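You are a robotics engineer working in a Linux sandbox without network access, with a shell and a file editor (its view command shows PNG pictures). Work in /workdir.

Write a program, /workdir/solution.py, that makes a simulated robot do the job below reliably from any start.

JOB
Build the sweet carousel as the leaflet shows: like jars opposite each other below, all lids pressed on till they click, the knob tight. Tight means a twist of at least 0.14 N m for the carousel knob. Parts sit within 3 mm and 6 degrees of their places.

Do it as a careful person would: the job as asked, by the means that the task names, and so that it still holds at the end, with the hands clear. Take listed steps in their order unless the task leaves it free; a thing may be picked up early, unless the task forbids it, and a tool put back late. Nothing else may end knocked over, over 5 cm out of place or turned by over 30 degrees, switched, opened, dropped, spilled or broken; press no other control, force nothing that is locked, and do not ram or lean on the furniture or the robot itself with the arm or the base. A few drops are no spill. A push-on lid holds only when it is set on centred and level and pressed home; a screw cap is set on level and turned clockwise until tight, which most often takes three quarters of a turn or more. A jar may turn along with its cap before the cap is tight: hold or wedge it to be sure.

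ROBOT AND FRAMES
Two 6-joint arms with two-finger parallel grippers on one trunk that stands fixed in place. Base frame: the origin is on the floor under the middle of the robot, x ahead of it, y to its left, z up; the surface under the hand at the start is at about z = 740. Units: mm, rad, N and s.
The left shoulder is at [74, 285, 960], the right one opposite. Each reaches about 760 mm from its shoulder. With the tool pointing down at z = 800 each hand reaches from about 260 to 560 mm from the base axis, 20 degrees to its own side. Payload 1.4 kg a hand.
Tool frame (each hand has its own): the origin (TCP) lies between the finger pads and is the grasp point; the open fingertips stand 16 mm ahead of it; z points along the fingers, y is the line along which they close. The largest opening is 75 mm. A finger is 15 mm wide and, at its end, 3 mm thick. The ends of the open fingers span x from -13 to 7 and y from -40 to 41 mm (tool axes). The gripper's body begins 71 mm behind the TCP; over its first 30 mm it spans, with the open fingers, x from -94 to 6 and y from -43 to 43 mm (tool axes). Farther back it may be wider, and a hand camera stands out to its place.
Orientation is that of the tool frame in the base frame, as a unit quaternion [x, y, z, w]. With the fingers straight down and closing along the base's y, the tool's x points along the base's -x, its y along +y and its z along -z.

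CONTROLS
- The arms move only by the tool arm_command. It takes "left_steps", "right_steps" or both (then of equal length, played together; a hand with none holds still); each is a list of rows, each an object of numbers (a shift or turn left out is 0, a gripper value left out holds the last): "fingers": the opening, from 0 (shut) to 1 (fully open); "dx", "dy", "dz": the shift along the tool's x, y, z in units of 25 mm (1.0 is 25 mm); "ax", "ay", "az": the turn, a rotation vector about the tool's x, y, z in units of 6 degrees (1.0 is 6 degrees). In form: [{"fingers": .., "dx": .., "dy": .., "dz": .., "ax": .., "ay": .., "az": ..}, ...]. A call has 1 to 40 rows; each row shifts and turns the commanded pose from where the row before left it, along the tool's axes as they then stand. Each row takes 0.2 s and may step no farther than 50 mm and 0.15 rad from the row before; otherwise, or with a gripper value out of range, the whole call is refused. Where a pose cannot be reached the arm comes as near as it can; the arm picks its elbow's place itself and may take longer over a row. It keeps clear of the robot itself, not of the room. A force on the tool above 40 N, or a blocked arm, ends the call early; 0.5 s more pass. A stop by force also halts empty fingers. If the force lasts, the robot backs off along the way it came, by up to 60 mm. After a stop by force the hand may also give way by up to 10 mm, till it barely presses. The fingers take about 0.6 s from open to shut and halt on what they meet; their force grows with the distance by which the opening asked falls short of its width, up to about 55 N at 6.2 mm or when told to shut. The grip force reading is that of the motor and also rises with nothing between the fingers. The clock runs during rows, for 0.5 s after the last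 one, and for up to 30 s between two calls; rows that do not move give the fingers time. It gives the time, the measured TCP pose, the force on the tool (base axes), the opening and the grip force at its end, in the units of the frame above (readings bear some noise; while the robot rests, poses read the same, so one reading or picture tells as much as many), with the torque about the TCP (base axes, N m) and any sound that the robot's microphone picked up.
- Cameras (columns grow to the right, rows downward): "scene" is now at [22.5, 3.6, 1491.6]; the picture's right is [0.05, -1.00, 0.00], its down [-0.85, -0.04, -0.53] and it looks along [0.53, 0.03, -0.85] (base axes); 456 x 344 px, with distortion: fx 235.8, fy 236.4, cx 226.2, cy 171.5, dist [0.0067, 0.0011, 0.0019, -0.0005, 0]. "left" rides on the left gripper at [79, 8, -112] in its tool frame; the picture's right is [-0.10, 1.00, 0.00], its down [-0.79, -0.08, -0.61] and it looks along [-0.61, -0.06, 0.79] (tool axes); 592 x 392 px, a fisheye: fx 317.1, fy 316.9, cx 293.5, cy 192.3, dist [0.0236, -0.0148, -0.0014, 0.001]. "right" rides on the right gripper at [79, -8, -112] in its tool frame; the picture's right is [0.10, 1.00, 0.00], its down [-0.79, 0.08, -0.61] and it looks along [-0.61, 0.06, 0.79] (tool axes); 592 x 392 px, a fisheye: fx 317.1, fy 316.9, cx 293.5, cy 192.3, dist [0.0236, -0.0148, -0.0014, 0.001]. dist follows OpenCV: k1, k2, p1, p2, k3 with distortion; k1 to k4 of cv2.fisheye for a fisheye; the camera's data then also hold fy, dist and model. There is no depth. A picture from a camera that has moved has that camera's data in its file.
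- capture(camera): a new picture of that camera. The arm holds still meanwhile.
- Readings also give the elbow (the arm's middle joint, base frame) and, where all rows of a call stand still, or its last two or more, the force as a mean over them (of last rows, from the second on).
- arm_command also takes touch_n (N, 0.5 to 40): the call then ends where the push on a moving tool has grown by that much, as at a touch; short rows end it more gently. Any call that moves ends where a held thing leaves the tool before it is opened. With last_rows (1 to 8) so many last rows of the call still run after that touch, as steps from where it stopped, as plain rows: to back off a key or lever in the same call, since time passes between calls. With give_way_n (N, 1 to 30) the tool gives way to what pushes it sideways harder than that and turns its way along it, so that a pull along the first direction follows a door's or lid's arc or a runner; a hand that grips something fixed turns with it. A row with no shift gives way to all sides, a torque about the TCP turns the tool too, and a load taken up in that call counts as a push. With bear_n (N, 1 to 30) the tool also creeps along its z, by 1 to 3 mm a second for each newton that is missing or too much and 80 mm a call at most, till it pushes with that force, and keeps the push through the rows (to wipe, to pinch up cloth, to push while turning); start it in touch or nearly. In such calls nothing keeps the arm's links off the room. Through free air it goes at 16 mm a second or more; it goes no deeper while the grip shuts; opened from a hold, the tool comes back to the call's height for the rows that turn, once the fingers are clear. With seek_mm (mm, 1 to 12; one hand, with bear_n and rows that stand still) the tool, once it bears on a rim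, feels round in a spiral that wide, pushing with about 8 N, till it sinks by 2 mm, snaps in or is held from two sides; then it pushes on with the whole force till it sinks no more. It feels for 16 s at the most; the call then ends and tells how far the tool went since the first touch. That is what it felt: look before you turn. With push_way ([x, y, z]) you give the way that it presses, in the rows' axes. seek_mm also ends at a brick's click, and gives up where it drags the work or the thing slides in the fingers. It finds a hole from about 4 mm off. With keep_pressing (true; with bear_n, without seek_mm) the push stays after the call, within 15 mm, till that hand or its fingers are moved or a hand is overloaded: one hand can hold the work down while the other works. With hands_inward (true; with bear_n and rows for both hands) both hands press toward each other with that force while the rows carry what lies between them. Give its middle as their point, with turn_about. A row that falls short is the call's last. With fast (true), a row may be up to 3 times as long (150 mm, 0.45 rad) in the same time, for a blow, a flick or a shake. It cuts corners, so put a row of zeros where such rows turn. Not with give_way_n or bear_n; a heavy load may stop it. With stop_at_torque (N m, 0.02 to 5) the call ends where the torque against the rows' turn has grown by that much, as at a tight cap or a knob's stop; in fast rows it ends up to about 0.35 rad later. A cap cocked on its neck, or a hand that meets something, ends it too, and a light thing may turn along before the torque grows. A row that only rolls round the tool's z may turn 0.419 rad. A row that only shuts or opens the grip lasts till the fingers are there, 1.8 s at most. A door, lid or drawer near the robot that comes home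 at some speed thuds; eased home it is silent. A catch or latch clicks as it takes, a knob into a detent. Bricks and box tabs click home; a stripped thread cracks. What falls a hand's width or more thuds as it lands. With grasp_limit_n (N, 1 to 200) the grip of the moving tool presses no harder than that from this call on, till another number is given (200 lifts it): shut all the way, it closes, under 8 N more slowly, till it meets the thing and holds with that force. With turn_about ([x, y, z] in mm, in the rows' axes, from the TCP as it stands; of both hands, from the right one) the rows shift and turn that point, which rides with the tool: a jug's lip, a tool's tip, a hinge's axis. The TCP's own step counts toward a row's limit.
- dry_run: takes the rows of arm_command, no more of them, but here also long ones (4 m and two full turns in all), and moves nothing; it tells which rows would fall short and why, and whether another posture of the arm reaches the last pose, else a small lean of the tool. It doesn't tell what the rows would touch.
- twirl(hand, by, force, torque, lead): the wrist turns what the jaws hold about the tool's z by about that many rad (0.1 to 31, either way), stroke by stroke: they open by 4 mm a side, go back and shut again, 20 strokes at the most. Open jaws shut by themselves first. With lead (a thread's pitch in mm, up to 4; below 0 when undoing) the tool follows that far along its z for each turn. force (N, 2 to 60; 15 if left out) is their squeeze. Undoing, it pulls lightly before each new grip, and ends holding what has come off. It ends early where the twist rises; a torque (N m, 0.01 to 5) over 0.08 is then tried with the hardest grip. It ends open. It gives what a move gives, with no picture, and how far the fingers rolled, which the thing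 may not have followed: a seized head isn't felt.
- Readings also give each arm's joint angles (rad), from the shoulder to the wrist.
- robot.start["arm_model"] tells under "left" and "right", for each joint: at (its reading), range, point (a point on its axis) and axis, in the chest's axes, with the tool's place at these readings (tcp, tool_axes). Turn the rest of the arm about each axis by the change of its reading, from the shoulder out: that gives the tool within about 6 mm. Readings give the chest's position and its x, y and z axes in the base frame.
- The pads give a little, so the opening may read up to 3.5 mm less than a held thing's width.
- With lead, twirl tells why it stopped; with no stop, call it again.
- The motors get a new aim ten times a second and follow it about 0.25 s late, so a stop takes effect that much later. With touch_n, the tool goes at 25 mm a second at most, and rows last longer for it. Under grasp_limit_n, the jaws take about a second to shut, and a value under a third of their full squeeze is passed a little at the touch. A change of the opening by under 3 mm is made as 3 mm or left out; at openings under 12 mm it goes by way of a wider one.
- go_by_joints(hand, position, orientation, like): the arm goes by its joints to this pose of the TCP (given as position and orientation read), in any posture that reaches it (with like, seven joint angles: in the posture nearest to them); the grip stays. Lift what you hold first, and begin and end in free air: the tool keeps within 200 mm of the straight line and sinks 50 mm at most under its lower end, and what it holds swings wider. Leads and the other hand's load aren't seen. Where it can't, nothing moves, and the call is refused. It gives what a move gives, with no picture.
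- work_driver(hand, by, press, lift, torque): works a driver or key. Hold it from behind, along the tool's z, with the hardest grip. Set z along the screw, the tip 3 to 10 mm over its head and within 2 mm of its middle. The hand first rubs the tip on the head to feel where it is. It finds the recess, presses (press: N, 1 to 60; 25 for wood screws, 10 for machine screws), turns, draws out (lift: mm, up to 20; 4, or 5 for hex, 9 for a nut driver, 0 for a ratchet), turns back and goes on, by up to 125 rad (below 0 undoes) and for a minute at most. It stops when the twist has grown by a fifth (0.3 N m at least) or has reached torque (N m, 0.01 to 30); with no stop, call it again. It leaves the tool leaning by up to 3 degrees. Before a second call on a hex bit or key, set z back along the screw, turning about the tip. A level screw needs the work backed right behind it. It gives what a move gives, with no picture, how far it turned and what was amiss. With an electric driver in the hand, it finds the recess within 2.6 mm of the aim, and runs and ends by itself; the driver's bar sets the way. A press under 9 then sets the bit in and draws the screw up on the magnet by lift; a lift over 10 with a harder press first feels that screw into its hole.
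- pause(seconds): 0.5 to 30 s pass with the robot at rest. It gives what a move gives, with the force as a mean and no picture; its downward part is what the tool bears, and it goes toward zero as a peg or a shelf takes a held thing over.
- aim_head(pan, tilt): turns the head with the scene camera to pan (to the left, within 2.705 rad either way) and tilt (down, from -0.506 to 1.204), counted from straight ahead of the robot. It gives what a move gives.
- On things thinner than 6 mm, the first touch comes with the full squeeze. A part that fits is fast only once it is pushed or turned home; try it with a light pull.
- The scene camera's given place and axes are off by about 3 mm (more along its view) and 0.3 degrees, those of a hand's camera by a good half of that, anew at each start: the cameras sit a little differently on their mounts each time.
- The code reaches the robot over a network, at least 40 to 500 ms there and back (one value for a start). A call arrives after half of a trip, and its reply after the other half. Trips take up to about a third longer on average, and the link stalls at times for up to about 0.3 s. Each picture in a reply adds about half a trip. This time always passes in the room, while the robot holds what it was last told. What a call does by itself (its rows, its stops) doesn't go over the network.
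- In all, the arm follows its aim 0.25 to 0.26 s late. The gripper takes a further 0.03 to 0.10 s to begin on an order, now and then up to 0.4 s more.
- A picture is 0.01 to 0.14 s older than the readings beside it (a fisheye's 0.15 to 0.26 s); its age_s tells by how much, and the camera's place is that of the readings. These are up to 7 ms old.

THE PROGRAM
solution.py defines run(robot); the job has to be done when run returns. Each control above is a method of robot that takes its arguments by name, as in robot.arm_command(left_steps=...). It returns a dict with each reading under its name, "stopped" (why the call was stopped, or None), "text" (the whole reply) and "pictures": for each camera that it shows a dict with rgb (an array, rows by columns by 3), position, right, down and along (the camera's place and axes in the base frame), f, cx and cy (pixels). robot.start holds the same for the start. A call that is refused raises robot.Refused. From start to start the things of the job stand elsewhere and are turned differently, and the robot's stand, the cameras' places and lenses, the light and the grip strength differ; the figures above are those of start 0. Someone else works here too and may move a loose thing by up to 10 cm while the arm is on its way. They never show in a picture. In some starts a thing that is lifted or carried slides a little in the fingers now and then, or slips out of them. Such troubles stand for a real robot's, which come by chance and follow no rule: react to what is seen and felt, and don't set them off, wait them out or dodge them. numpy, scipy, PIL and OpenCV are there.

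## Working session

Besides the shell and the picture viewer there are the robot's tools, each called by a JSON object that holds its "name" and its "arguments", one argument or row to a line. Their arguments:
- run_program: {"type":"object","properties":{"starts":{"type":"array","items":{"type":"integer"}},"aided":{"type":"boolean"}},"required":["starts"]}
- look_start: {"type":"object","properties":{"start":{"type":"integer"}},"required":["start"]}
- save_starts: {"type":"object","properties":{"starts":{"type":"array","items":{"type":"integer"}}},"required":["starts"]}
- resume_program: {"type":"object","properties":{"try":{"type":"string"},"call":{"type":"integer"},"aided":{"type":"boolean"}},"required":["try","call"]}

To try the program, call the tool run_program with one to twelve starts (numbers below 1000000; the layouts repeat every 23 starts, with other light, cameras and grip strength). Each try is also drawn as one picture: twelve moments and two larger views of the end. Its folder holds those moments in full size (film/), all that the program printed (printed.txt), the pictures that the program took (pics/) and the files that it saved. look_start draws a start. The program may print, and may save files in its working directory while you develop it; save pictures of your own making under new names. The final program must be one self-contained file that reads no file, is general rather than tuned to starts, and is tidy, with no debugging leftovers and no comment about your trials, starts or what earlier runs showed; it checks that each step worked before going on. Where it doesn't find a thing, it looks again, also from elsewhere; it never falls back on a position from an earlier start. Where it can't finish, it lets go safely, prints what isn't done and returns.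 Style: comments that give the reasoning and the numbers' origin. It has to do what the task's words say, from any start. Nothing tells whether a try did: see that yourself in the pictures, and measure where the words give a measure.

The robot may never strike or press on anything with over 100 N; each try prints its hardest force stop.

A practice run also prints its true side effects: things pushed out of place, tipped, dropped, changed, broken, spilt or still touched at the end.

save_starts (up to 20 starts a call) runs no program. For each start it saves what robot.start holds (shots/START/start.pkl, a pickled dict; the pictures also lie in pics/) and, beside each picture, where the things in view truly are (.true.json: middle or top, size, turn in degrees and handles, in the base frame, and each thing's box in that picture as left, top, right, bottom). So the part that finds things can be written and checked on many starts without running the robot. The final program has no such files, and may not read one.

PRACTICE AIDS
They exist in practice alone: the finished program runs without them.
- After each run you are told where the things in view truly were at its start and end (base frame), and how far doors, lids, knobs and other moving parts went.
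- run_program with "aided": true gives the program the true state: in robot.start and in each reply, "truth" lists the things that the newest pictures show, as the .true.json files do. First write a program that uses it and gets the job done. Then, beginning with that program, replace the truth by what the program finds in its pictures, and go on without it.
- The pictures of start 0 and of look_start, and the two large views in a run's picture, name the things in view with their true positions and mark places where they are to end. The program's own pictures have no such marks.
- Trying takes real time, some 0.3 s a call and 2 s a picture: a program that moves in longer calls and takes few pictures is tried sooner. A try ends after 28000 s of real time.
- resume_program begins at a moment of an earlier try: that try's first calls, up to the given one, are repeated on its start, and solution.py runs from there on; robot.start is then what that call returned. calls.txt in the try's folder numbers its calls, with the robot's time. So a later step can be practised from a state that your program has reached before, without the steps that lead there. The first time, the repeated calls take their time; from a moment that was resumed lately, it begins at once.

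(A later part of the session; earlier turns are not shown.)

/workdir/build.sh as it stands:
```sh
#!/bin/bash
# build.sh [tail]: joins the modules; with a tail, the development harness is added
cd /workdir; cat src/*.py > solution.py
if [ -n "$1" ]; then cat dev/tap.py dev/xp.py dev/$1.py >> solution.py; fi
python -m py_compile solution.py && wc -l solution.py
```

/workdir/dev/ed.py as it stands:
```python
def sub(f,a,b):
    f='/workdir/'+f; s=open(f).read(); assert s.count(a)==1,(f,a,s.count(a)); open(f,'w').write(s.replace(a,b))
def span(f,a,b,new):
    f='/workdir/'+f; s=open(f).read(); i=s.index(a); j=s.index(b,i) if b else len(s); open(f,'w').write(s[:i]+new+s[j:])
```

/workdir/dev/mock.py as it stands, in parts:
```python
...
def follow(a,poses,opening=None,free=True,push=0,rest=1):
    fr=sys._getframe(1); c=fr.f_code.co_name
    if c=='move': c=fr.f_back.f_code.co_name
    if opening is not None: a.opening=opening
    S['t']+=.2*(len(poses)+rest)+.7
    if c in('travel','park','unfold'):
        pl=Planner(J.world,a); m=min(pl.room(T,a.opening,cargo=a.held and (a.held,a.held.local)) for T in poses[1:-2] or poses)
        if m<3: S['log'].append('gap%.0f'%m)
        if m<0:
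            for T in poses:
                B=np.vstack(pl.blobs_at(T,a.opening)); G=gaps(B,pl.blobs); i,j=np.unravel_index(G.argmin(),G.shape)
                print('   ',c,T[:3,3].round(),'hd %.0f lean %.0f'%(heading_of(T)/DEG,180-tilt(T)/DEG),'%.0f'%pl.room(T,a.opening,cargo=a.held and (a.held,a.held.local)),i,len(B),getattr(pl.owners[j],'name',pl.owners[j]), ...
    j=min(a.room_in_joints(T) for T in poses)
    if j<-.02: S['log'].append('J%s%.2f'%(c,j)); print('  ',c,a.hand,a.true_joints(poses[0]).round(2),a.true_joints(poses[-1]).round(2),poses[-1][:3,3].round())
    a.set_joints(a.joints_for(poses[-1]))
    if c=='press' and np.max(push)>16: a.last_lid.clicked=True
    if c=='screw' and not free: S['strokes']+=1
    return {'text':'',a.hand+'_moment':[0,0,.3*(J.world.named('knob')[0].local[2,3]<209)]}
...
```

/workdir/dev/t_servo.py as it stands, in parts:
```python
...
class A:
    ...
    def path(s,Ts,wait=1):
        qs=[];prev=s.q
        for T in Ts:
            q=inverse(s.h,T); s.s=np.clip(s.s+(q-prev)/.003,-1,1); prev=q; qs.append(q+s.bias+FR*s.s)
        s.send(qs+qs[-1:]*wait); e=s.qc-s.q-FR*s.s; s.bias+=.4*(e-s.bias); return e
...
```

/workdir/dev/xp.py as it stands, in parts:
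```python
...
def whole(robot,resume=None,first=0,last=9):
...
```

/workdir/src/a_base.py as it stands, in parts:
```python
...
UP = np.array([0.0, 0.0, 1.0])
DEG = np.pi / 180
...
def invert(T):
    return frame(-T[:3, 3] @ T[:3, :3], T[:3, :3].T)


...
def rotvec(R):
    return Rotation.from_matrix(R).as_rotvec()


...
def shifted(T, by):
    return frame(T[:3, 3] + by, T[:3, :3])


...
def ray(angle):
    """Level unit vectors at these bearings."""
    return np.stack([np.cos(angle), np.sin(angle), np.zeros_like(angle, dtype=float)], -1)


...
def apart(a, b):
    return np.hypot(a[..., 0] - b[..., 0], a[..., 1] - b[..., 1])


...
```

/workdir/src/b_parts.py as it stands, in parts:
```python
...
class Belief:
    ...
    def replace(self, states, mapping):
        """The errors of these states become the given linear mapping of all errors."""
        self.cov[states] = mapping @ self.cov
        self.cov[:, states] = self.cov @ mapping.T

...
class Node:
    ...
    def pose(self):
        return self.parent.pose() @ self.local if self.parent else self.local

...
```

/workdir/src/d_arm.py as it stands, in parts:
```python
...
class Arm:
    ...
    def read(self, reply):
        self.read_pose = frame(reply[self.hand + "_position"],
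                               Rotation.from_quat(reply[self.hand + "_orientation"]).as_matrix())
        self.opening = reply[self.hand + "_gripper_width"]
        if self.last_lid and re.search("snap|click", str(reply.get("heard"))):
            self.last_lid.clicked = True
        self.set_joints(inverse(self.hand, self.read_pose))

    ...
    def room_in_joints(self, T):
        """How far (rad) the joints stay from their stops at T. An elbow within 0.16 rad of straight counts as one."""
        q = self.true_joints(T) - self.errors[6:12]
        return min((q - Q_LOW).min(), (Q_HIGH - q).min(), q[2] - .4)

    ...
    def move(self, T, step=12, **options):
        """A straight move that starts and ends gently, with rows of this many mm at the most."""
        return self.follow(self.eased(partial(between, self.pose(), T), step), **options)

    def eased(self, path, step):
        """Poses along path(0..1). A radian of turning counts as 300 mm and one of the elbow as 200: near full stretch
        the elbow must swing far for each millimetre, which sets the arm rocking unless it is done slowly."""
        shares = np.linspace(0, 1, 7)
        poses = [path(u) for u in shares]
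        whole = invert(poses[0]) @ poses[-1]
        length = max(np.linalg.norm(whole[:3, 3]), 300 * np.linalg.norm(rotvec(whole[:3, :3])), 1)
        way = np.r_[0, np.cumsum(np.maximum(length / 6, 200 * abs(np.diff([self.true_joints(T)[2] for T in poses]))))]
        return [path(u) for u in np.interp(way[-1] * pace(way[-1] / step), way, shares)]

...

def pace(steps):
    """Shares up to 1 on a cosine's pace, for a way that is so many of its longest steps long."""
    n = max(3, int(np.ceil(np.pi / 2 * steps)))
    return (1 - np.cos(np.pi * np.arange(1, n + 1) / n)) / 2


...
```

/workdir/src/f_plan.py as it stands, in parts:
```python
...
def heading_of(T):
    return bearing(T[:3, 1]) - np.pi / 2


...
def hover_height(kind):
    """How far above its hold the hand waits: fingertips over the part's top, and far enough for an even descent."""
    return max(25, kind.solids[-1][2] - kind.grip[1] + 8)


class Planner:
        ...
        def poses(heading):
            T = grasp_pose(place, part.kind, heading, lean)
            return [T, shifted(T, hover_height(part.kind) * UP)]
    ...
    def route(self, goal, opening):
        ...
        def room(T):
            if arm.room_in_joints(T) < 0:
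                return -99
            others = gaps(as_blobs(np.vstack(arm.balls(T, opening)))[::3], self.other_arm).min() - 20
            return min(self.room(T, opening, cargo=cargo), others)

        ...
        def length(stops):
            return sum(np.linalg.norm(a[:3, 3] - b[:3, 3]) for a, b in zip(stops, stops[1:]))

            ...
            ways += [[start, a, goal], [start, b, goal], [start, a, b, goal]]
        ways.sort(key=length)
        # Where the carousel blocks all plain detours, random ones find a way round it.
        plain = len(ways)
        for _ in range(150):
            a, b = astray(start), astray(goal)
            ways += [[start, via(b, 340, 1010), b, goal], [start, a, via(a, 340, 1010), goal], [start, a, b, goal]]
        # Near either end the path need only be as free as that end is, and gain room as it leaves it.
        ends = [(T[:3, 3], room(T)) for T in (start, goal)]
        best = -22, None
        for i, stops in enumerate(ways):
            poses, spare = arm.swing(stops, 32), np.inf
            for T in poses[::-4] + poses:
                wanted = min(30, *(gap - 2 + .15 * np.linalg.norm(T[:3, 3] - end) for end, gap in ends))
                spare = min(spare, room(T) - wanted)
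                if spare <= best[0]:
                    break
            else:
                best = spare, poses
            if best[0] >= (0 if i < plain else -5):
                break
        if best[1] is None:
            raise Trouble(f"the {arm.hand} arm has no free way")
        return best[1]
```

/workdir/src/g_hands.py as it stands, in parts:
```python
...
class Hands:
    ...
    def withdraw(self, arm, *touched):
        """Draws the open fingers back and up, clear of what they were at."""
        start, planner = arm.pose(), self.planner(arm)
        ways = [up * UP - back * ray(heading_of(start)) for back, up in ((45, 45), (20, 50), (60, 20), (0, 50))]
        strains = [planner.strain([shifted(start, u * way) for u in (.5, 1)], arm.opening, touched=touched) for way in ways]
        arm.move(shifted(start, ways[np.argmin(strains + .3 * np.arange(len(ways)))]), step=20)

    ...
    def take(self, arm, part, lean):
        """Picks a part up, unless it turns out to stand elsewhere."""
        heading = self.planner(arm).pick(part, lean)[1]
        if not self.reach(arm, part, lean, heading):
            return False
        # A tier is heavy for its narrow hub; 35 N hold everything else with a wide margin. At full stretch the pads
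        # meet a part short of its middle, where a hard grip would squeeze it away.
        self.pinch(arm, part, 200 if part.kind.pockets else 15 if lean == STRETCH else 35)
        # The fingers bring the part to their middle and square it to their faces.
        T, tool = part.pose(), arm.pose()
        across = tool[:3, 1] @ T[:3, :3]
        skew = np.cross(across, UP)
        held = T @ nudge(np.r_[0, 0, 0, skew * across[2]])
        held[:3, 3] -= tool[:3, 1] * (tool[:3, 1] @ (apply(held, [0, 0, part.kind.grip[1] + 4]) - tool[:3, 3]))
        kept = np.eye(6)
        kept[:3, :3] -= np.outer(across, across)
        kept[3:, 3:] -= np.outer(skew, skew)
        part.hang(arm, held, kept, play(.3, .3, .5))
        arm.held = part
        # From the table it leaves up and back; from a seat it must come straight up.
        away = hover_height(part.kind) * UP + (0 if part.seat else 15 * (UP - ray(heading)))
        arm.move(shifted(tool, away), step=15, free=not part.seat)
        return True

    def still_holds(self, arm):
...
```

View /workdir/v/a.png

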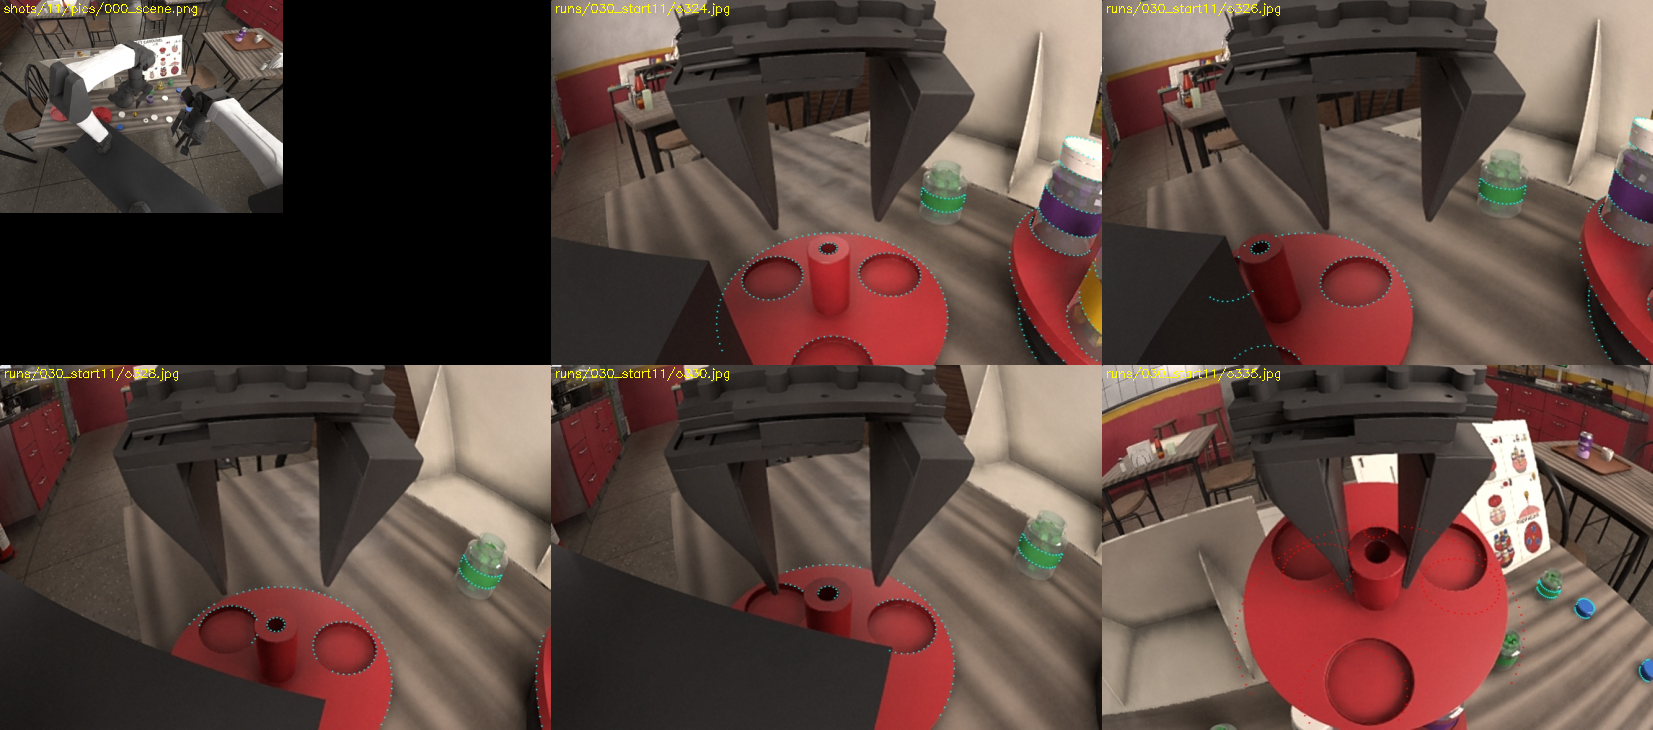

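```bash
cd /workdir; cat > /tmp/e4.py <<'E'
from ed import *
f='src/g_hands.py'
sub(f,'''        # From the table it leaves up and back; from a seat it must come straight up.
        away = hover_height(part.kind) * UP + (0 if part.seat else 15 * (UP - ray(heading)))
        arm.move(shifted(tool, away), step=15, free=not part.seat)
        return True
''','''        self.lift(arm)
        return True

    def lift(self, arm):
        """From a seat a part must come straight up. From the table it leaves up and back, or, if it lies partly
        under the robot's plate, toward where it gains room."""
        part, start, planner = arm.held, arm.pose(), self.planner(arm)

        def room(way):
            mid, end = (planner.room(shifted(start, u * way), arm.opening, cargo=(part, part.local)) for u in (.5, 1))
            return min(mid + 5, end, 5) if arm.room_in_joints(shifted(start, way)) > 0 else -99

        rise = hover_height(part.kind) * UP
        asides = [-15 * ray(heading_of(start))] + [far * ray(angle * DEG) for far in (30, 60) for angle in range(0, 360, 45)]
        way = rise if part.seat else max((rise + 15 * UP + aside for aside in asides), key=room)
        arm.move(shifted(start, way), step=15, free=not part.seat)
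''')
sub(f,"((45, 45), (20, 50), (60, 20), (0, 50))]","((45, 45), (20, 50), (60, 20), (0, 50), (50, 0))]")
f='src/f_plan.py'
sub(f,'''            if arm.room_in_joints(T) < 0:
                return -99
''','''            if arm.room_in_joints(T) < 0 and min(length([T, start]), length([T, goal])) > 40:
                return -99
''')
E
PYTHONPATH=dev python /tmp/e4.py; python - <<'E'
s=open('/workdir/dev/mock.py').read()
s=s.replace("    if c in('travel','park','unfold'):","    if c=='lift' and apart(poses[-1][:3,3],a.pose()[:3,3])>20: S['log'].append('lift%s'%(poses[-1][:3,3]-a.pose()[:3,3]).round())\n    if c in('travel','park','unfold'):")
open('/workdir/dev/mock.py','w').write(s)
E
(OMP_NUM_THREADS=1 python dev/mock.py 14 20 0 1 2 > /tmp/m1.txt 2>&1 &  OMP_NUM_THREADS=1 python dev/mock.py 11 3 4 6 7 > /tmp/m2.txt 2>&1; wait); cat /tmp/m1.txt /tmp/m2.txt | cut -c1-330
```

```text
14 t1091 l129 s22 cpu70 kR60> [1.6] wR50 (3.2,80) ltL56 ljR38 gjR44 T110 gjR38 ljR44 wlR38 PR30/23N wlL38 PL35/20N wlR44 T-180 PL35/20N wlR32 PR30/23N sL53 stL38 kR38 mjR38 mjL44 T-114 mjR38 blR44 PR25/26N blL44 PL25/25N T-120 blR32 PR25/26N
20 t1111 l130 s22 cpu60 blL56> [3.5] (3.2,0) wR50 (3.3,80) ltL56 gjR44 ljR44 ljL50 T-136 gjR38 wlR38 PR25/22N wlL38 PL30/23N wlR44 T180 PL30/23N wlR38 PR25/22N sL50 stL38 kL38 mjR38 mjL38 T-104 mjR38 blR38 PR35/19N blL44 PL25/26N T-120 blR38 PR35/19N
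   travel right [0.72 0.81 0.54 1.33 2.06 0.74] [ 0.3   0.9   0.62  1.2   0.58 -1.07] [ 531.  -30. 1011.]
0 t1077 l129 s22 cpu59 wR50 (3.2,80) ltL56 gjR38 ljL38 T-116 ljR38 gjR50 wlR38 PR25/25N wlL38 PL35/19N wlR44 T180 PL35/19N wlR38 lift[30.  0. 40.] PR25/25N sR50 stL44 kR38 Jtravel-0.16 mjR38 mjR44 T101 mjR38 blR38 PR30/22N blL44 PL25/25N T-104 blR38 T-69 PR25/25N
1 t1175 l134 s22 cpu78 wR50 lift[21. 21. 40.] (3.2,80) ltL56 ljR38 gjR38 gjL60 T-136 ljR38 wlR38 PR30/23N wlL38 PL30/23N wlR38 wlR0> T106 wlL38 PL30/23N T90 PL30/23N sL50 stL32 kR38 mjR38 mjL44 T-98 mjR38 blR38 PL30/23N blR38 T105 blR50 PL30/23N T116 PL30/23N
2 t1179 l137 s22 cpu100 wlL0> kL0> lift[30.  0. 40.] wL32> wR50 (3.2,80) ltL56 gjR38 ljL38 ljR44 T-177 gjR38 wlR32 PR30/23N wlL38 PL35/22N wlR50 wlL50 T-90 PR30/23N T-90 PR30/23N sL50 stL38 kL38 mjL38 mjR38 T137 mjR38 blR38 PR25/26N blR38 T154 PL30/24N blR32 [1.9] PR25/26N
11 t1091 l142 s22 cpu94 mjL25> wL50 lift[30.  0. 40.] (3.3,80) ltL56 gjL38 ljL44 T-98 ljL32 T-92 gjL38 wlL38 PL35/22N wlL44 T-90 wlL38 PL35/22N T-90 wlL44 PL35/22N T-90 PL35/22N sL15 lift[30.  0. 53.] (1.9,40) stL38 [1.6] lift[30.  0. 53.] kL38 mjL38 mjL50 T-90 mjL38 blL44 blL44 blL-15> T-144 blL38 PL30/25N T84 PL30/25N T72 PL30
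3 t1101 l129 s22 cpu67 wR50 (3.3,80) ltL56 ljR38 gjL53 gjR50 T114 ljL38 wlL38 PL30/23N wlR38 wlL44 T-114 PL35/21N wlR38 PR25/23N T-156 PL30/23N sL53 stL38 kR44 mjR38 mjL38 T-146 mjR44 blR38 PR35/19N blL38 PL25/26N T-120 blR44 PR35/19N
4 t1166 l134 s22 cpu69 gjL53> wL50 (3.2,80) ltL56 gjR38 ljL44 ljR44 T139 gjL38 wlR38 PR35/20N wlR44 PL30/23N T-111 wlR38 PR30/22N wlR44 T-90 PR30/22N sL50 stL38 kL38 mjL44 mjR38 T-101 mjR44 blR44 PL25/26N blR38 T104 blR38 PL25/26N T120 PL25/26N
6 t1200 l142 s26 cpu50 wL50 (3.3,80) ltL56 ljR44 gjR44 T106 gjR38 T93 ljR38 wlL38 PL30/20N wlL38 wlR50 T-125 PL25/23N wlR44 T-88 PL25/23N T-90 PL25/23N sL53 stL44 kL44 mjR44 mjL44 T-131 mjR44 blL44 blL44 T-120 blL44 T-56 PL30/22N T96 PL30/22N T86 T58 PL30/22N
   travel left [ 0.05  0.58  0.87  1.48  0.94 -1.23] [0.59 0.47 1.27 1.09 2.47 1.18] [ 485.  147. 1012.]
7 t1145 l133 s22 cpu75 wR50 [1.6] (3.5,80) ltL56 gjR38 ljL50 ljR50 T122 gjL38 wlR38 wlL32 PL30/24N T-116 PL35/21N wlR44 PR30/19N wlR50 T-154 PL30/24N sL50 stL38 kL38 Jtravel-0.09 mjR38 mjL44 T-127 mjR38 blR44 T-120 PL30/23N blR44 T-120 PL30/23N blR44 T-64 PL30/23N
```

```bash
cd /workdir; cat > /tmp/e5.py <<'E'
from ed import *
f='src/f_plan.py'
sub(f,"min(length([T, start]), length([T, goal])) > 40","min(separation(T, start), separation(T, goal)) > 40")
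f='src/d_arm.py'
sub(f,'''        """Poses along path(0..1). A radian of turning counts as 300 mm and one of the elbow as 200: near full stretch
        the elbow must swing far for each millimetre, which sets the arm rocking unless it is done slowly."""
''','''        """Poses along path(0..1). A radian of the elbow counts as 200 mm: near full stretch it must swing far for
        each millimetre, which sets the arm rocking unless it is done slowly."""
''')
sub(f,'''        whole = invert(poses[0]) @ poses[-1]
        length = max(np.linalg.norm(whole[:3, 3]), 300 * np.linalg.norm(rotvec(whole[:3, :3])), 1)
''','''        length = max(separation(poses[0], poses[-1]), 1)
''')
sub(f,'''def pace(steps):''','''def separation(A, B):
    """How far apart two poses are; a radian of turning counts as 300 mm."""
    step = invert(A) @ B
    return max(np.linalg.norm(step[:3, 3]), 300 * np.linalg.norm(rotvec(step[:3, :3])))


def pace(steps):''')
E
PYTHONPATH=dev python /tmp/e5.py; (OMP_NUM_THREADS=1 python dev/mock.py 0 8 9 10 > /tmp/m1.txt 2>&1 &  OMP_NUM_THREADS=1 python dev/mock.py 7 12 13 15 > /tmp/m2.txt 2>&1; wait); cat /tmp/m1.txt /tmp/m2.txt | grep -oE "^[0-9]+ t[0-9]+|J[a-z]+-?[0-9.]+|gap-?[0-9]+|FAIL.*|lift\[[^]]*\]" | tr '\n' ' '; ./build.sh t8
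```

```text
0 t1077 lift[30.  0. 40.] Jtravel-0.16 8 t1096 9 t1181 lift[30.  0. 40.] 10 t1136 7 t1145 Jtravel-0.09 12 t1202 Jtravel-0.14 13 t1185 15 t1236 Jtravel-0.16 Jtravel-0.16 Jlower-0.03 2266 solution.py
```

```bash
cd /workdir; cat > /tmp/e6.py <<'E'
from ed import *
f='src/f_plan.py'
sub(f,'''            if arm.room_in_joints(T) < 0 and min(separation(T, start), separation(T, goal)) > 40:
                return -99
''','')
sub(f,'''        ends = [(T[:3, 3], room(T)) for T in (start, goal)]
''','''        ends = [(T[:3, 3], np.array([room(T) - 2, arm.room_in_joints(T) - .02])) for T in (start, goal)]
''')
sub(f,'''                wanted = min(30, *(gap - 2 + .15 * np.linalg.norm(T[:3, 3] - end) for end, gap in ends))
                spare = min(spare, room(T) - wanted)
''','''                gap, joints = np.min([(30, 0), *(free + np.linalg.norm(T[:3, 3] - end) / [7, 400] for end, free in ends)], 0)
                spare = min(spare, room(T) - gap) if arm.room_in_joints(T) >= joints else -np.inf
''')
f='src/d_arm.py'
span(f,'def separation(A, B):','def pace(steps)','')
sub(f,'''        """Poses along path(0..1). A radian of the elbow counts as 200 mm: near full stretch it must swing far for
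        each millimetre, which sets the arm rocking unless it is done slowly."""
''','''        """Poses along path(0..1). A radian of turning counts as 300 mm and one of the elbow as 200: near full stretch
        the elbow must swing far for each millimetre, which sets the arm rocking unless it is done slowly."""
''')
sub(f,'''        length = max(separation(poses[0], poses[-1]), 1)
''','''        whole = invert(poses[0]) @ poses[-1]
        length = max(np.linalg.norm(whole[:3, 3]), 300 * np.linalg.norm(rotvec(whole[:3, :3])), 1)
''')
E
PYTHONPATH=dev python /tmp/e6.py; (OMP_NUM_THREADS=1 python dev/mock.py 0 12 16 17 18 > /tmp/m1.txt 2>&1 &  OMP_NUM_THREADS=1 python dev/mock.py 7 15 19 14 20 > /tmp/m2.txt 2>&1; wait); cat /tmp/m1.txt /tmp/m2.txt | grep -oE "^[0-9]+ t[0-9]+|J[a-z]+-?[0-9.]+|gap-?[0-9]+|FAIL.*|lift\[[^]]*\]|Error.*" | tr '\n' ' '; ./build.sh t8
```

```text
0 t1077 lift[30.  0. 40.] 12 t1202 16 t1231 17 t1148 18 t1104 7 t1144 15 t1236 Jtravel-0.04 Jlower-0.03 19 t1225 14 t1091 20 t1110 2259 solution.py
```

{"name": "run_program", "arguments": {
  "starts": [20,22,14,11,43,37,28,44,34,45],
  "aided": true
}}

```text
start 20: the program ran to its end; ended at 1800 s after 708 calls; force stops 1, the hardest at 40 N; side effects: none; picture: runs/039_start20/film.png
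truly, at the start (base frame, mm): carousel foot middle [524.0, 93.0, 850.0], turned -92.0 degrees; nylon washer middle [399.0, 57.0, 744.0], turned 48.0 degrees; large carousel tier middle [555.0, 431.0, 755.0], turned -95.0 degrees; lemon drop jar middle [622.0, -36.0, 774.0], turned -107.0 degrees; grape drop jar middle [641.0, -137.0, 774.0], turned -92.0 degrees; lemon drop jar middle [612.0, -218.0, 774.0], turned -77.0 degrees; grape drop jar middle [470.0, -42.0, 774.0], turned 42.0 degrees; small carousel tier middle [425.0, 268.0, 770.0], turned -90.0 degrees; mint drop jar middle [382.0, 125.0, 768.0], turned -153.0 degrees; mint drop jar middle [562.0, -311.0, 768.0], turned 102.0 degrees; mint drop jar middle [445.0, -326.0, 768.0], turned -168.0 degrees; spindle sleeve middle [603.0, 207.0, 777.0], turned -148.0 degrees; large jar lid middle [450.0, -204.0, 747.0], turned -139.0 degrees; large jar lid middle [365.0, -106.0, 747.0], turned -65.0 degrees; large jar lid middle [535.0, -176.0, 747.0], turned -13.0 degrees; large jar lid middle [516.0, -387.0, 747.0], turned -103.0 degrees
truly, at the end (base frame, mm): carousel foot middle [524.0, 92.0, 850.0], turned -92.0 degrees; large carousel tier middle [524.0, 92.0, 798.0], turned 117.0 degrees; lemon drop jar middle [585.0, 72.0, 820.0], turned 50.0 degrees; grape drop jar middle [544.0, 152.0, 820.0], turned -96.0 degrees; lemon drop jar middle [463.0, 113.0, 820.0], turned -88.0 degrees; grape drop jar middle [505.0, 30.0, 820.0], turned 102.0 degrees; small carousel tier middle [524.0, 92.0, 918.0], turned -114.0 degrees; mint drop jar middle [533.0, 143.0, 919.0], turned 168.0 degrees; mint drop jar middle [564.0, 58.0, 919.0], turned -121.0 degrees; mint drop jar middle [475.0, 72.0, 919.0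], turned -120.0 degrees; spindle sleeve middle [524.0, 92.0, 850.0], turned -145.0 degrees; large jar lid middle [544.0, 152.0, 854.0], turned 171.0 degrees; large jar lid middle [505.0, 30.0, 853.0], turned 77.0 degrees; large jar lid middle [585.0, 72.0, 853.0], turned 170.0 degrees; large jar lid middle [463.0, 112.0, 853.0], turned 161.0 degrees; small jar lid middle [753.0, 102.0, 747.0], turned -123.0 degrees
35 116s Trying again, as the left arm doesn't get where it is sent.
122 375s Trying again, as can't find the large tier.
682 1740s Trying again, as the left arm was stopped: stopped in row 7 (left hand): the force on the tool passed its limit at 40 N (the readings are from after the stop); the commanded pose is now the measured one.
685 1747s Trying again, as no arm can bring the blue lid to its place.
697 1774s Trying again, as the fingers closed to 0 mm on the blue lid.
701 1782s Trying again, as no arm can bring the blue lid to its place.
703 1786s Trying again, as no arm can bring the blue lid to its place.
705 1789s Trying again, as no arm can bring the blue lid to its place.
707 1792s GIVING UP no arm can bring the blue lid to its place
708 1800s end

start 22: the program ran to its end; ended at 1594 s after 617 calls; force stops 0; side effects: none; picture: runs/039_start22/film.png
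truly, at the start (base frame, mm): carousel foot middle [463.0, 184.0, 850.0], turned -89.0 degrees; nylon washer middle [336.0, 187.0, 744.0], turned 2.0 degrees; large carousel tier middle [393.0, 620.0, 755.0], turned 89.0 degrees; lemon drop jar middle [510.0, 48.0, 774.0], turned -95.0 degrees; grape drop jar middle [542.0, -183.0, 774.0], turned 160.0 degrees; lemon drop jar middle [547.0, -87.0, 774.0], turned 4.0 degrees; grape drop jar middle [423.0, 61.0, 774.0], turned -91.0 degrees; small carousel tier middle [402.0, 379.0, 770.0], turned -104.0 degrees; mint drop jar middle [445.0, -34.0, 768.0], turned 6.0 degrees; mint drop jar middle [598.0, -304.0, 768.0], turned -89.0 degrees; mint drop jar middle [286.0, -25.0, 768.0], turned 94.0 degrees; spindle sleeve middle [350.0, 237.0, 777.0], turned -124.0 degrees; large jar lid middle [256.0, 223.0, 747.0], turned -88.0 degrees; large jar lid middle [366.0, -34.0, 747.0], turned -108.0 degrees; large jar lid middle [425.0, -140.0, 747.0], turned 32.0 degrees; large jar lid middle [306.0, -263.0, 747.0], turned -147.0 degrees
truly, at the end (base frame, mm): large carousel tier middle [463.0, 184.0, 798.0], turned 107.0 degrees; lemon drop jar middle [493.0, 240.0, 820.0], turned 73.0 degrees; lemon drop jar middle [434.0, 127.0, 820.0], turned -19.0 degrees; grape drop jar middle [407.0, 212.0, 820.0], turned 141.0 degrees; small carousel tier middle [463.0, 184.0, 918.0], turned 93.0 degrees; mint drop jar middle [498.0, 224.0, 919.0], turned -100.0 degrees; mint drop jar middle [413.0, 195.0, 919.0], turned -82.0 degrees; mint drop jar middle [481.0, 134.0, 919.0], turned -93.0 degrees; large jar lid middle [434.0, 127.0, 853.0], turned 12.0 degrees; large jar lid middle [407.0, 212.0, 853.0], turned 75.0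 degrees; small jar lid middle [498.0, 224.0, 947.0], turned 139.0 degrees; small jar lid middle [481.0, 134.0, 947.0], turned -83.0 degrees; small jar lid middle [413.0, 195.0, 946.0], turned -97.0 degrees; carousel knob middle [463.0, 184.0, 965.0], turned 120.0 degrees
617 1594s end

start 14: the program ran to its end; ended at 1619 s after 687 calls; force stops 0; side effects: none; picture: runs/039_start14/film.png
truly, at the start (base frame, mm): carousel foot middle [493.0, -15.0, 850.0], turned -91.0 degrees; nylon washer middle [436.0, -307.0, 744.0], turned -108.0 degrees; large carousel tier middle [515.0, 402.0, 755.0], turned 6.0 degrees; lemon drop jar middle [616.0, -121.0, 774.0], turned -87.0 degrees; grape drop jar middle [615.0, -223.0, 774.0], turned -108.0 degrees; lemon drop jar middle [606.0, -429.0, 774.0], turned 2.0 degrees; grape drop jar middle [550.0, -339.0, 774.0], turned -102.0 degrees; small carousel tier middle [404.0, 170.0, 770.0], turned -94.0 degrees; mint drop jar middle [495.0, -175.0, 768.0], turned -98.0 degrees; mint drop jar middle [510.0, -256.0, 768.0], turned 34.0 degrees; mint drop jar middle [376.0, -472.0, 768.0], turned 32.0 degrees; spindle sleeve middle [614.0, 67.0, 777.0], turned 34.0 degrees; large jar lid middle [354.0, -4.0, 747.0], turned -40.0 degrees; large jar lid middle [381.0, -191.0, 747.0], turned -109.0 degrees; large jar lid middle [502.0, -463.0, 747.0], turned 47.0 degrees; large jar lid middle [300.0, -178.0, 747.0], turned 44.0 degrees
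truly, at the end (base frame, mm): carousel foot middle [493.0, -15.0, 850.0], turned -91.0 degrees; large carousel tier middle [494.0, -15.0, 798.0], turned -9.0 degrees; lemon drop jar middle [544.0, 23.0, 820.0], turned 129.0 degrees; grape drop jar middle [532.0, -67.0, 820.0], turned -23.0 degrees; lemon drop jar middle [443.0, -53.0, 820.0], turned 14.0 degrees; grape drop jar middle [457.0, 36.0, 820.0], turned -96.0 degrees; small carousel tier middle [494.0, -15.0, 918.0], turned 24.0 degrees; mint drop jar middle [453.0, -49.0, 919.0], turned 9.0 degrees; mint drop jar middle [543.0, -33.0, 919.0], turned -115.0 degrees; mint drop jar middle [486.0, 37.0, 919.0], turned 28.0 degrees; spindle sleeve middle [493.0, -15.0, 850.0], turned 34.0 degrees; large jar lid middle [457.0, 36.0, 853.0], turned -144.0 degrees; large jar lid middle [544.0, 23.0, 853.0], turned -66.0 degrees; large jar lid middle [443.0, -53.0, 853.0], turned 32.0 degrees; small jar lid middle [543.0, -33.0, 946.0], turned -35.0 degrees; small jar lid middle [486.0, 37.0, 946.0], turned 121.0 degrees
39 121s Trying again, as the hand stopped short of the knob.
49 145s Trying again, as the hand stopped short of the knob.
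58 168s Trying again, as the hand stopped short of the knob.
73 205s Trying again, as the hand stopped short of the knob.
390 870s Trying again, as the hand stopped short of the knob.
406 907s Trying again, as the right arm was stopped: stopped in row 7 (right hand): the held thing left the tool; the commanded pose is now the measured one.
428 962s Trying again, as the hand stopped short of the knob.
531 1292s Trying again, as the right arm was stopped: stopped in row 5 (right hand): the held thing left the tool; the commanded pose is now the measured one.
687 1619s end

start 11: the program ran to its end; ended at 1624 s after 614 calls; force stops 0; side effects: none; picture: runs/039_start11/film.png
truly, at the start (base frame, mm): carousel foot middle [403.0, 474.0, 850.0], turned -45.0 degrees; nylon washer middle [353.0, 241.0, 744.0], turned -66.0 degrees; large carousel tier middle [101.0, 752.0, 755.0], turned 21.0 degrees; lemon drop jar middle [598.0, 422.0, 774.0], turned -129.0 degrees; grape drop jar middle [498.0, 304.0, 774.0], turned -113.0 degrees; lemon drop jar middle [655.0, 314.0, 774.0], turned -39.0 degrees; grape drop jar middle [661.0, 114.0, 774.0], turned -109.0 degrees; small carousel tier middle [190.0, 510.0, 770.0], turned -41.0 degrees; mint drop jar middle [506.0, 561.0, 768.0], turned -130.0 degrees; mint drop jar middle [741.0, 266.0, 768.0], turned -125.0 degrees; mint drop jar middle [573.0, 345.0, 768.0], turned -54.0 degrees; spindle sleeve middle [521.0, 437.0, 777.0], turned 39.0 degrees; large jar lid middle [403.0, 206.0, 747.0], turned -131.0 degrees; large jar lid middle [293.0, 398.0, 747.0], turned -146.0 degrees; large jar lid middle [587.0, 230.0, 747.0], turned 21.0 degrees; large jar lid middle [449.0, 119.0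, 747.0], turned -14.0 degrees
truly, at the end (base frame, mm): carousel foot middle [403.0, 474.0, 850.0], turned -45.0 degrees; large carousel tier middle [404.0, 474.0, 798.0], turned -102.0 degrees; grape drop jar middle [370.0, 527.0, 820.0], turned -96.0 degrees; lemon drop jar middle [349.0, 440.0, 820.0], turned -52.0 degrees; grape drop jar middle [438.0, 420.0, 820.0], turned 39.0 degrees; small carousel tier middle [403.0, 474.0, 918.0], turned -114.0 degrees; mint drop jar middle [274.0, 661.0, 768.0], turned -95.0 degrees; mint drop jar middle [741.0, 266.0, 768.0], turned -125.0 degrees; mint drop jar middle [573.0, 345.0, 768.0], turned -54.0 degrees; large jar lid middle [349.0, 439.0, 853.0], turned 2.0 degrees; large jar lid middle [438.0, 420.0, 853.0], turned 159.0 degrees; small jar lid middle [599.0, 49.0, 747.0], turned 117.0 degrees; small jar lid middle [721.0, 183.0, 747.0], turned -43.0 degrees; small jar lid middle [216.0, 347.0, 747.0], turned -64.0 degrees; carousel knob middle [319.0, 241.0, 753.0], turned -164.0 degrees
155 394s Trying again, as the left arm was stopped: stopped in row 6 (left hand): the held thing left the tool; the commanded pose is now the measured one.
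349 826s Trying again, as the left arm was stopped: stopped in row 5 (left hand): the held thing left the tool; the commanded pose is now the measured one.
409 993s Trying again, as can't find the knob.
472 1190s Trying again, as can't find the knob.
532 1362s Trying again, as can't find the knob.
574 1506s Trying again, as can't find the knob.
614 1624s GIVING UP can't find the knob
614 1624s end

start 43: the program ran to its end; ended at 1360 s after 603 calls; force stops 0; side effects: none; picture: runs/039_start43/film.png
truly, at the start (base frame, mm): carousel foot middle [524.0, 93.0, 850.0], turned -92.0 degrees; nylon washer middle [399.0, 57.0, 744.0], turned 48.0 degrees; large carousel tier middle [555.0, 431.0, 755.0], turned -95.0 degrees; lemon drop jar middle [622.0, -36.0, 774.0], turned -107.0 degrees; grape drop jar middle [641.0, -137.0, 774.0], turned -92.0 degrees; lemon drop jar middle [612.0, -218.0, 774.0], turned -77.0 degrees; grape drop jar middle [470.0, -42.0, 774.0], turned 42.0 degrees; small carousel tier middle [425.0, 268.0, 770.0], turned -90.0 degrees; mint drop jar middle [382.0, 125.0, 768.0], turned -153.0 degrees; mint drop jar middle [562.0, -311.0, 768.0], turned 102.0 degrees; mint drop jar middle [445.0, -326.0, 768.0], turned -168.0 degrees; spindle sleeve middle [603.0, 207.0, 777.0], turned -148.0 degrees; large jar lid middle [450.0, -204.0, 747.0], turned -139.0 degrees; large jar lid middle [365.0, -106.0, 747.0], turned -65.0 degrees; large jar lid middle [535.0, -176.0, 747.0], turned -13.0 degrees; large jar lid middle [516.0, -387.0, 747.0], turned -103.0 degrees
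truly, at the end (base frame, mm): large carousel tier middle [524.0, 92.0, 798.0], turned 116.0 degrees; grape drop jar middle [545.0, 152.0, 820.0], turned -100.0 degrees; lemon drop jar middle [463.0, 114.0, 820.0], turned -82.0 degrees; grape drop jar middle [503.0, 33.0, 820.0], turned 103.0 degrees; small carousel tier middle [524.0, 92.0, 918.0], turned -32.0 degrees; mint drop jar middle [475.0, 109.0, 919.0], turned -72.0 degrees; mint drop jar middle [563.0, 128.0, 919.0], turned 20.0 degrees; mint drop jar middle [537.0, 41.0, 919.0], turned 10.0 degrees; large jar lid middle [463.0, 114.0, 853.0], turned 86.0 degrees; large jar lid middle [503.0, 33.0, 853.0], turned 70.0 degrees; large jar lid middle [545.0, 152.0, 853.0], turned -124.0 degrees; small jar lid middle [537.0, 41.0, 947.0], turned 1.0 degrees; small jar lid middle [563.0, 128.0, 947.0], turned 64.0 degrees; small jar lid middle [475.0, 109.0, 946.0], turned 166.0 degrees; carousel knob middle [524.0, 93.0, 965.0], turned 98.0 degrees
603 1360s end

start 37: the program ran to its end; ended at 162 s after 56 calls; force stops 0; side effects: sc knob is still touched; picture: runs/039_start37/film.png
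truly, at the start (base frame, mm): carousel foot middle [493.0, -15.0, 850.0], turned -91.0 degrees; nylon washer middle [436.0, -307.0, 744.0], turned -108.0 degrees; large carousel tier middle [515.0, 402.0, 755.0], turned 6.0 degrees; lemon drop jar middle [616.0, -121.0, 774.0], turned -87.0 degrees; grape drop jar middle [615.0, -223.0, 774.0], turned -108.0 degrees; lemon drop jar middle [606.0, -429.0, 774.0], turned 2.0 degrees; grape drop jar middle [550.0, -339.0, 774.0], turned -102.0 degrees; small carousel tier middle [404.0, 170.0, 770.0], turned -94.0 degrees; mint drop jar middle [495.0, -175.0, 768.0], turned -98.0 degrees; mint drop jar middle [510.0, -256.0, 768.0], turned 34.0 degrees; mint drop jar middle [376.0, -472.0, 768.0], turned 32.0 degrees; spindle sleeve middle [614.0, 67.0, 777.0], turned 34.0 degrees; large jar lid middle [354.0, -4.0, 747.0], turned -40.0 degrees; large jar lid middle [381.0, -191.0, 747.0], turned -109.0 degrees; large jar lid middle [502.0, -463.0, 747.0], turned 47.0 degrees; large jar lid middle [300.0, -178.0, 747.0], turned 44.0 degrees
truly, at the end (base frame, mm): carousel foot middle [493.0, -15.0, 850.0], turned -91.0 degrees; nylon washer middle [436.0, -307.0, 744.0], turned -108.0 degrees; large carousel tier middle [515.0, 402.0, 755.0], turned 6.0 degrees; lemon drop jar middle [616.0, -121.0, 774.0], turned -87.0 degrees; grape drop jar middle [615.0, -223.0, 774.0], turned -108.0 degrees; lemon drop jar middle [606.0, -429.0, 774.0], turned 2.0 degrees; grape drop jar middle [550.0, -339.0, 774.0], turned -102.0 degrees; small carousel tier middle [404.0, 170.0, 770.0], turned -94.0 degrees; mint drop jar middle [495.0, -175.0, 768.0], turned -98.0 degrees; mint drop jar middle [510.0, -256.0, 768.0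], turned 34.0 degrees; mint drop jar middle [376.0, -472.0, 768.0], turned 32.0 degrees; spindle sleeve middle [614.0, 67.0, 777.0], turned 34.0 degrees; large jar lid middle [354.0, -4.0, 747.0], turned -40.0 degrees; large jar lid middle [381.0, -191.0, 747.0], turned -109.0 degrees; large jar lid middle [502.0, -463.0, 747.0], turned 47.0 degrees; large jar lid middle [300.0, -178.0, 747.0], turned 44.0 degrees
36 110s Trying again, as the hand stopped short of the knob.
47 141s Once more, as the knob can't be set down as it is held.
48 142s Once more, as the knob can't be set down as it is held.
49 143s Trying again, as the knob can't be set down as it is held.
50 144s Trying again, as there is no free spot for the knob.
51 146s Trying again, as there is no free spot for the knob.
52 148s Trying again, as there is no free spot for the knob.
53 150s Trying again, as there is no free spot for the knob.
54 152s GIVING UP there is no free spot for the knob
55 154s While clearing the hands: there is no free spot for the knob.
56 162s end

start 28: the program ran to its end; ended at 1451 s after 621 calls; force stops 0; side effects: none; picture: runs/039_start28/film.png
truly, at the start (base frame, mm): carousel foot middle [577.0, 131.0, 850.0], turned -85.0 degrees; nylon washer middle [541.0, 268.0, 744.0], turned -108.0 degrees; large carousel tier middle [500.0, 548.0, 755.0], turned -11.0 degrees; lemon drop jar middle [760.0, 120.0, 774.0], turned 173.0 degrees; grape drop jar middle [651.0, -133.0, 774.0], turned -84.0 degrees; lemon drop jar middle [508.0, -308.0, 774.0], turned -53.0 degrees; grape drop jar middle [648.0, -284.0, 774.0], turned -95.0 degrees; small carousel tier middle [415.0, 325.0, 770.0], turned -88.0 degrees; mint drop jar middle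 [567.0, -2.0, 768.0], turned -101.0 degrees; mint drop jar middle [407.0, -258.0, 768.0], turned -152.0 degrees; mint drop jar middle [526.0, -198.0, 768.0], turned -174.0 degrees; spindle sleeve middle [610.0, -70.0, 777.0], turned -144.0 degrees; large jar lid middle [429.0, -133.0, 747.0], turned 130.0 degrees; large jar lid middle [331.0, -61.0, 747.0], turned -70.0 degrees; large jar lid middle [328.0, 25.0, 747.0], turned -174.0 degrees; large jar lid middle [404.0, 35.0, 747.0], turned -12.0 degrees
truly, at the end (base frame, mm): large carousel tier middle [578.0, 131.0, 798.0], turned -58.0 degrees; lemon drop jar middle [593.0, 192.0, 821.0], turned 170.0 degrees; lemon drop jar middle [563.0, 67.0, 820.0], turned 36.0 degrees; grape drop jar middle [517.0, 146.0, 820.0], turned -26.0 degrees; small carousel tier middle [578.0, 131.0, 918.0], turned 140.0 degrees; mint drop jar middle [536.0, 101.0, 919.0], turned -131.0 degrees; mint drop jar middle [626.0, 110.0, 919.0], turned 104.0 degrees; mint drop jar middle [575.0, 183.0, 919.0], turned 173.0 degrees; large jar lid middle [563.0, 67.0, 853.0], turned -101.0 degrees; large jar lid middle [516.0, 146.0, 853.0], turned -49.0 degrees; small jar lid middle [626.0, 110.0, 946.0], turned -147.0 degrees; small jar lid middle [536.0, 101.0, 946.0], turned -103.0 degrees; small jar lid middle [574.0, 183.0, 947.0], turned 172.0 degrees; carousel knob middle [577.0, 131.0, 965.0], turned -65.0 degrees
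621 1451s end

start 44: the program ran to its end; ended at 1585 s after 607 calls; force stops 0; side effects: none; picture: runs/039_start44/film.png
truly, at the start (base frame, mm): carousel foot middle [507.0, 82.0, 850.0], turned -94.0 degrees; nylon washer middle [474.0, 229.0, 744.0], turned -171.0 degrees; large carousel tier middle [488.0, 362.0, 755.0], turned -90.0 degrees; lemon drop jar middle [554.0, -92.0, 774.0], turned -99.0 degrees; grape drop jar middle [285.0, -389.0, 774.0], turned -163.0 degrees; lemon drop jar middle [453.0, -172.0, 774.0], turned -81.0 degrees; grape drop jar middle [526.0, -377.0, 774.0], turned 149.0 degrees; small carousel tier middle [317.0, 176.0, 770.0], turned -95.0 degrees; mint drop jar middle [473.0, -37.0, 768.0], turned -93.0 degrees; mint drop jar middle [550.0, -199.0, 768.0], turned 141.0 degrees; mint drop jar middle [240.0, -87.0, 768.0], turned -144.0 degrees; spindle sleeve middle [266.0, 343.0, 777.0], turned 85.0 degrees; large jar lid middle [438.0, -314.0, 747.0], turned -75.0 degrees; large jar lid middle [242.0, 10.0, 747.0], turned 71.0 degrees; large jar lid middle [363.0, -203.0, 747.0], turned 21.0 degrees; large jar lid middle [334.0, -291.0, 747.0], turned 6.0 degrees
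truly, at the end (base frame, mm): carousel foot middle [507.0, 82.0, 850.0], turned -94.0 degrees; large carousel tier middle [508.0, 82.0, 798.0], turned -103.0 degrees; lemon drop jar middle [543.0, 29.0, 820.0], turned -63.0 degrees; grape drop jar middle [562.0, 117.0, 820.0], turned 122.0 degrees; lemon drop jar middle [473.0, 136.0, 820.0], turned -51.0 degrees; grape drop jar middle [454.0, 48.0, 820.0], turned -143.0 degrees; small carousel tier middle [508.0, 82.0, 918.0], turned 29.0 degrees; mint drop jar middle [497.0, 133.0, 919.0], turned -174.0 degrees; mint drop jar middle [559.0, 69.0, 919.0], turned -10.0 degrees; mint drop jar middle [471.0, 46.0, 919.0], turned 15.0 degrees; spindle sleeve middle [508.0, 82.0, 850.0], turned -40.0 degrees; large jar lid middle [562.0, 117.0, 854.0], turned 135.0 degrees; large jar lid middle [473.0, 136.0, 853.0], turned -104.0 degrees; large jar lid middle [454.0, 47.0, 853.0], turned 13.0 degrees; small jar lid middle [471.0, 46.0, 948.0], turned -114.0 degrees; small jar lid middle [559.0, 69.0, 947.0], turned -123.0 degrees
49 147s Starting although it can't find the mint jar.
607 1585s end

start 34: the program ran to its end; ended at 1302 s after 599 calls; force stops 0; side effects: none; picture: runs/039_start34/film.png
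truly, at the start (base frame, mm): carousel foot middle [403.0, 474.0, 850.0], turned -45.0 degrees; nylon washer middle [353.0, 241.0, 744.0], turned -66.0 degrees; large carousel tier middle [101.0, 752.0, 755.0], turned 21.0 degrees; lemon drop jar middle [598.0, 422.0, 774.0], turned -129.0 degrees; grape drop jar middle [498.0, 304.0, 774.0], turned -113.0 degrees; lemon drop jar middle [655.0, 314.0, 774.0], turned -39.0 degrees; grape drop jar middle [661.0, 114.0, 774.0], turned -109.0 degrees; small carousel tier middle [190.0, 510.0, 770.0], turned -41.0 degrees; mint drop jar middle [506.0, 561.0, 768.0], turned -130.0 degrees; mint drop jar middle [741.0, 266.0, 768.0], turned -125.0 degrees; mint drop jar middle [573.0, 345.0, 768.0], turned -54.0 degrees; spindle sleeve middle [521.0, 437.0, 777.0], turned 39.0 degrees; large jar lid middle [403.0, 206.0, 747.0], turned -131.0 degrees; large jar lid middle [293.0, 398.0, 747.0], turned -146.0 degrees; large jar lid middle [587.0, 230.0, 747.0], turned 21.0 degrees; large jar lid middle [449.0, 119.0, 747.0], turned -14.0 degrees
truly, at the end (base frame, mm): large carousel tier middle [404.0, 474.0, 798.0], turned -23.0 degrees; lemon drop jar middle [379.0, 532.0, 820.0], turned 85.0 degrees; grape drop jar middle [345.0, 449.0, 820.0], turned -125.0 degrees; lemon drop jar middle [428.0, 416.0, 820.0], turned -12.0 degrees; small carousel tier middle [404.0, 474.0, 918.0], turned -42.0 degrees; mint drop jar middle [358.0, 499.0, 919.0], turned 135.0 degrees; mint drop jar middle [449.0, 501.0, 919.0], turned 57.0 degrees; mint drop jar middle [407.0, 421.0, 919.0], turned 1.0 degrees; large jar lid middle [428.0, 416.0, 854.0], turned -45.0 degrees; large jar lid middle [345.0, 449.0, 853.0], turned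 -17.0 degrees; small jar lid middle [449.0, 501.0, 947.0], turned -25.0 degrees; small jar lid middle [357.0, 498.0, 948.0], turned -104.0 degrees; small jar lid middle [407.0, 422.0, 948.0], turned 9.0 degrees; carousel knob middle [403.0, 474.0, 965.0], turned 159.0 degrees
599 1302s end

start 45: the program ran to its end; ended at 725 s after 250 calls; force stops 0; side effects: none; picture: runs/039_start45/film.png
truly, at the start (base frame, mm): carousel foot middle [463.0, 184.0, 850.0], turned -89.0 degrees; nylon washer middle [336.0, 187.0, 744.0], turned 2.0 degrees; large carousel tier middle [393.0, 620.0, 755.0], turned 89.0 degrees; lemon drop jar middle [510.0, 48.0, 774.0], turned -95.0 degrees; grape drop jar middle [542.0, -183.0, 774.0], turned 160.0 degrees; lemon drop jar middle [547.0, -87.0, 774.0], turned 4.0 degrees; grape drop jar middle [423.0, 61.0, 774.0], turned -91.0 degrees; small carousel tier middle [402.0, 379.0, 770.0], turned -104.0 degrees; mint drop jar middle [445.0, -34.0, 768.0], turned 6.0 degrees; mint drop jar middle [598.0, -304.0, 768.0], turned -89.0 degrees; mint drop jar middle [286.0, -25.0, 768.0], turned 94.0 degrees; spindle sleeve middle [350.0, 237.0, 777.0], turned -124.0 degrees; large jar lid middle [256.0, 223.0, 747.0], turned -88.0 degrees; large jar lid middle [366.0, -34.0, 747.0], turned -108.0 degrees; large jar lid middle [425.0, -140.0, 747.0], turned 32.0 degrees; large jar lid middle [306.0, -263.0, 747.0], turned -147.0 degrees
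truly, at the end (base frame, mm): carousel foot middle [463.0, 184.0, 850.0], turned -89.0 degrees; large carousel tier middle [463.0, 184.0, 798.0], turned 28.0 degrees; lemon drop jar middle [513.0, 60.0, 774.0], turned -94.0 degrees; grape drop jar middle [491.0, -183.0, 774.0], turned 159.0 degrees; lemon drop jar middle [525.0, -56.0, 767.0], turned -39.0 degrees; grape drop jar middle [423.0, 61.0, 774.0], turned -91.0 degrees; small carousel tier middle [402.0, 379.0, 770.0], turned -104.0 degrees; mint drop jar middle [439.0, -38.0, 768.0], turned 2.0 degrees; mint drop jar middle [598.0, -304.0, 768.0], turned -89.0 degrees; mint drop jar middle [286.0, -25.0, 768.0], turned 94.0 degrees; spindle sleeve middle [350.0, 237.0, 777.0], turned -124.0 degrees; large jar lid middle [256.0, 223.0, 747.0], turned -88.0 degrees; large jar lid middle [366.0, -34.0, 747.0], turned -108.0 degrees; large jar lid middle [425.0, -140.0, 747.0], turned 32.0 degrees; large jar lid middle [306.0, -263.0, 747.0], turned -147.0 degrees; small jar lid middle [354.0, -159.0, 747.0], turned -77.0 degrees
73 211s Trying again, as the right arm was stopped: stopped in row 11 (right hand): the held thing left the tool; the commanded pose is now the measured one.
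110 321s Trying again, as can't find the lemon jar.
145 422s Trying again, as can't find the lemon jar.
180 523s Trying again, as can't find the lemon jar.
215 624s Trying again, as can't find the lemon jar.
250 725s GIVING UP can't find the lemon jar
250 725s end
```

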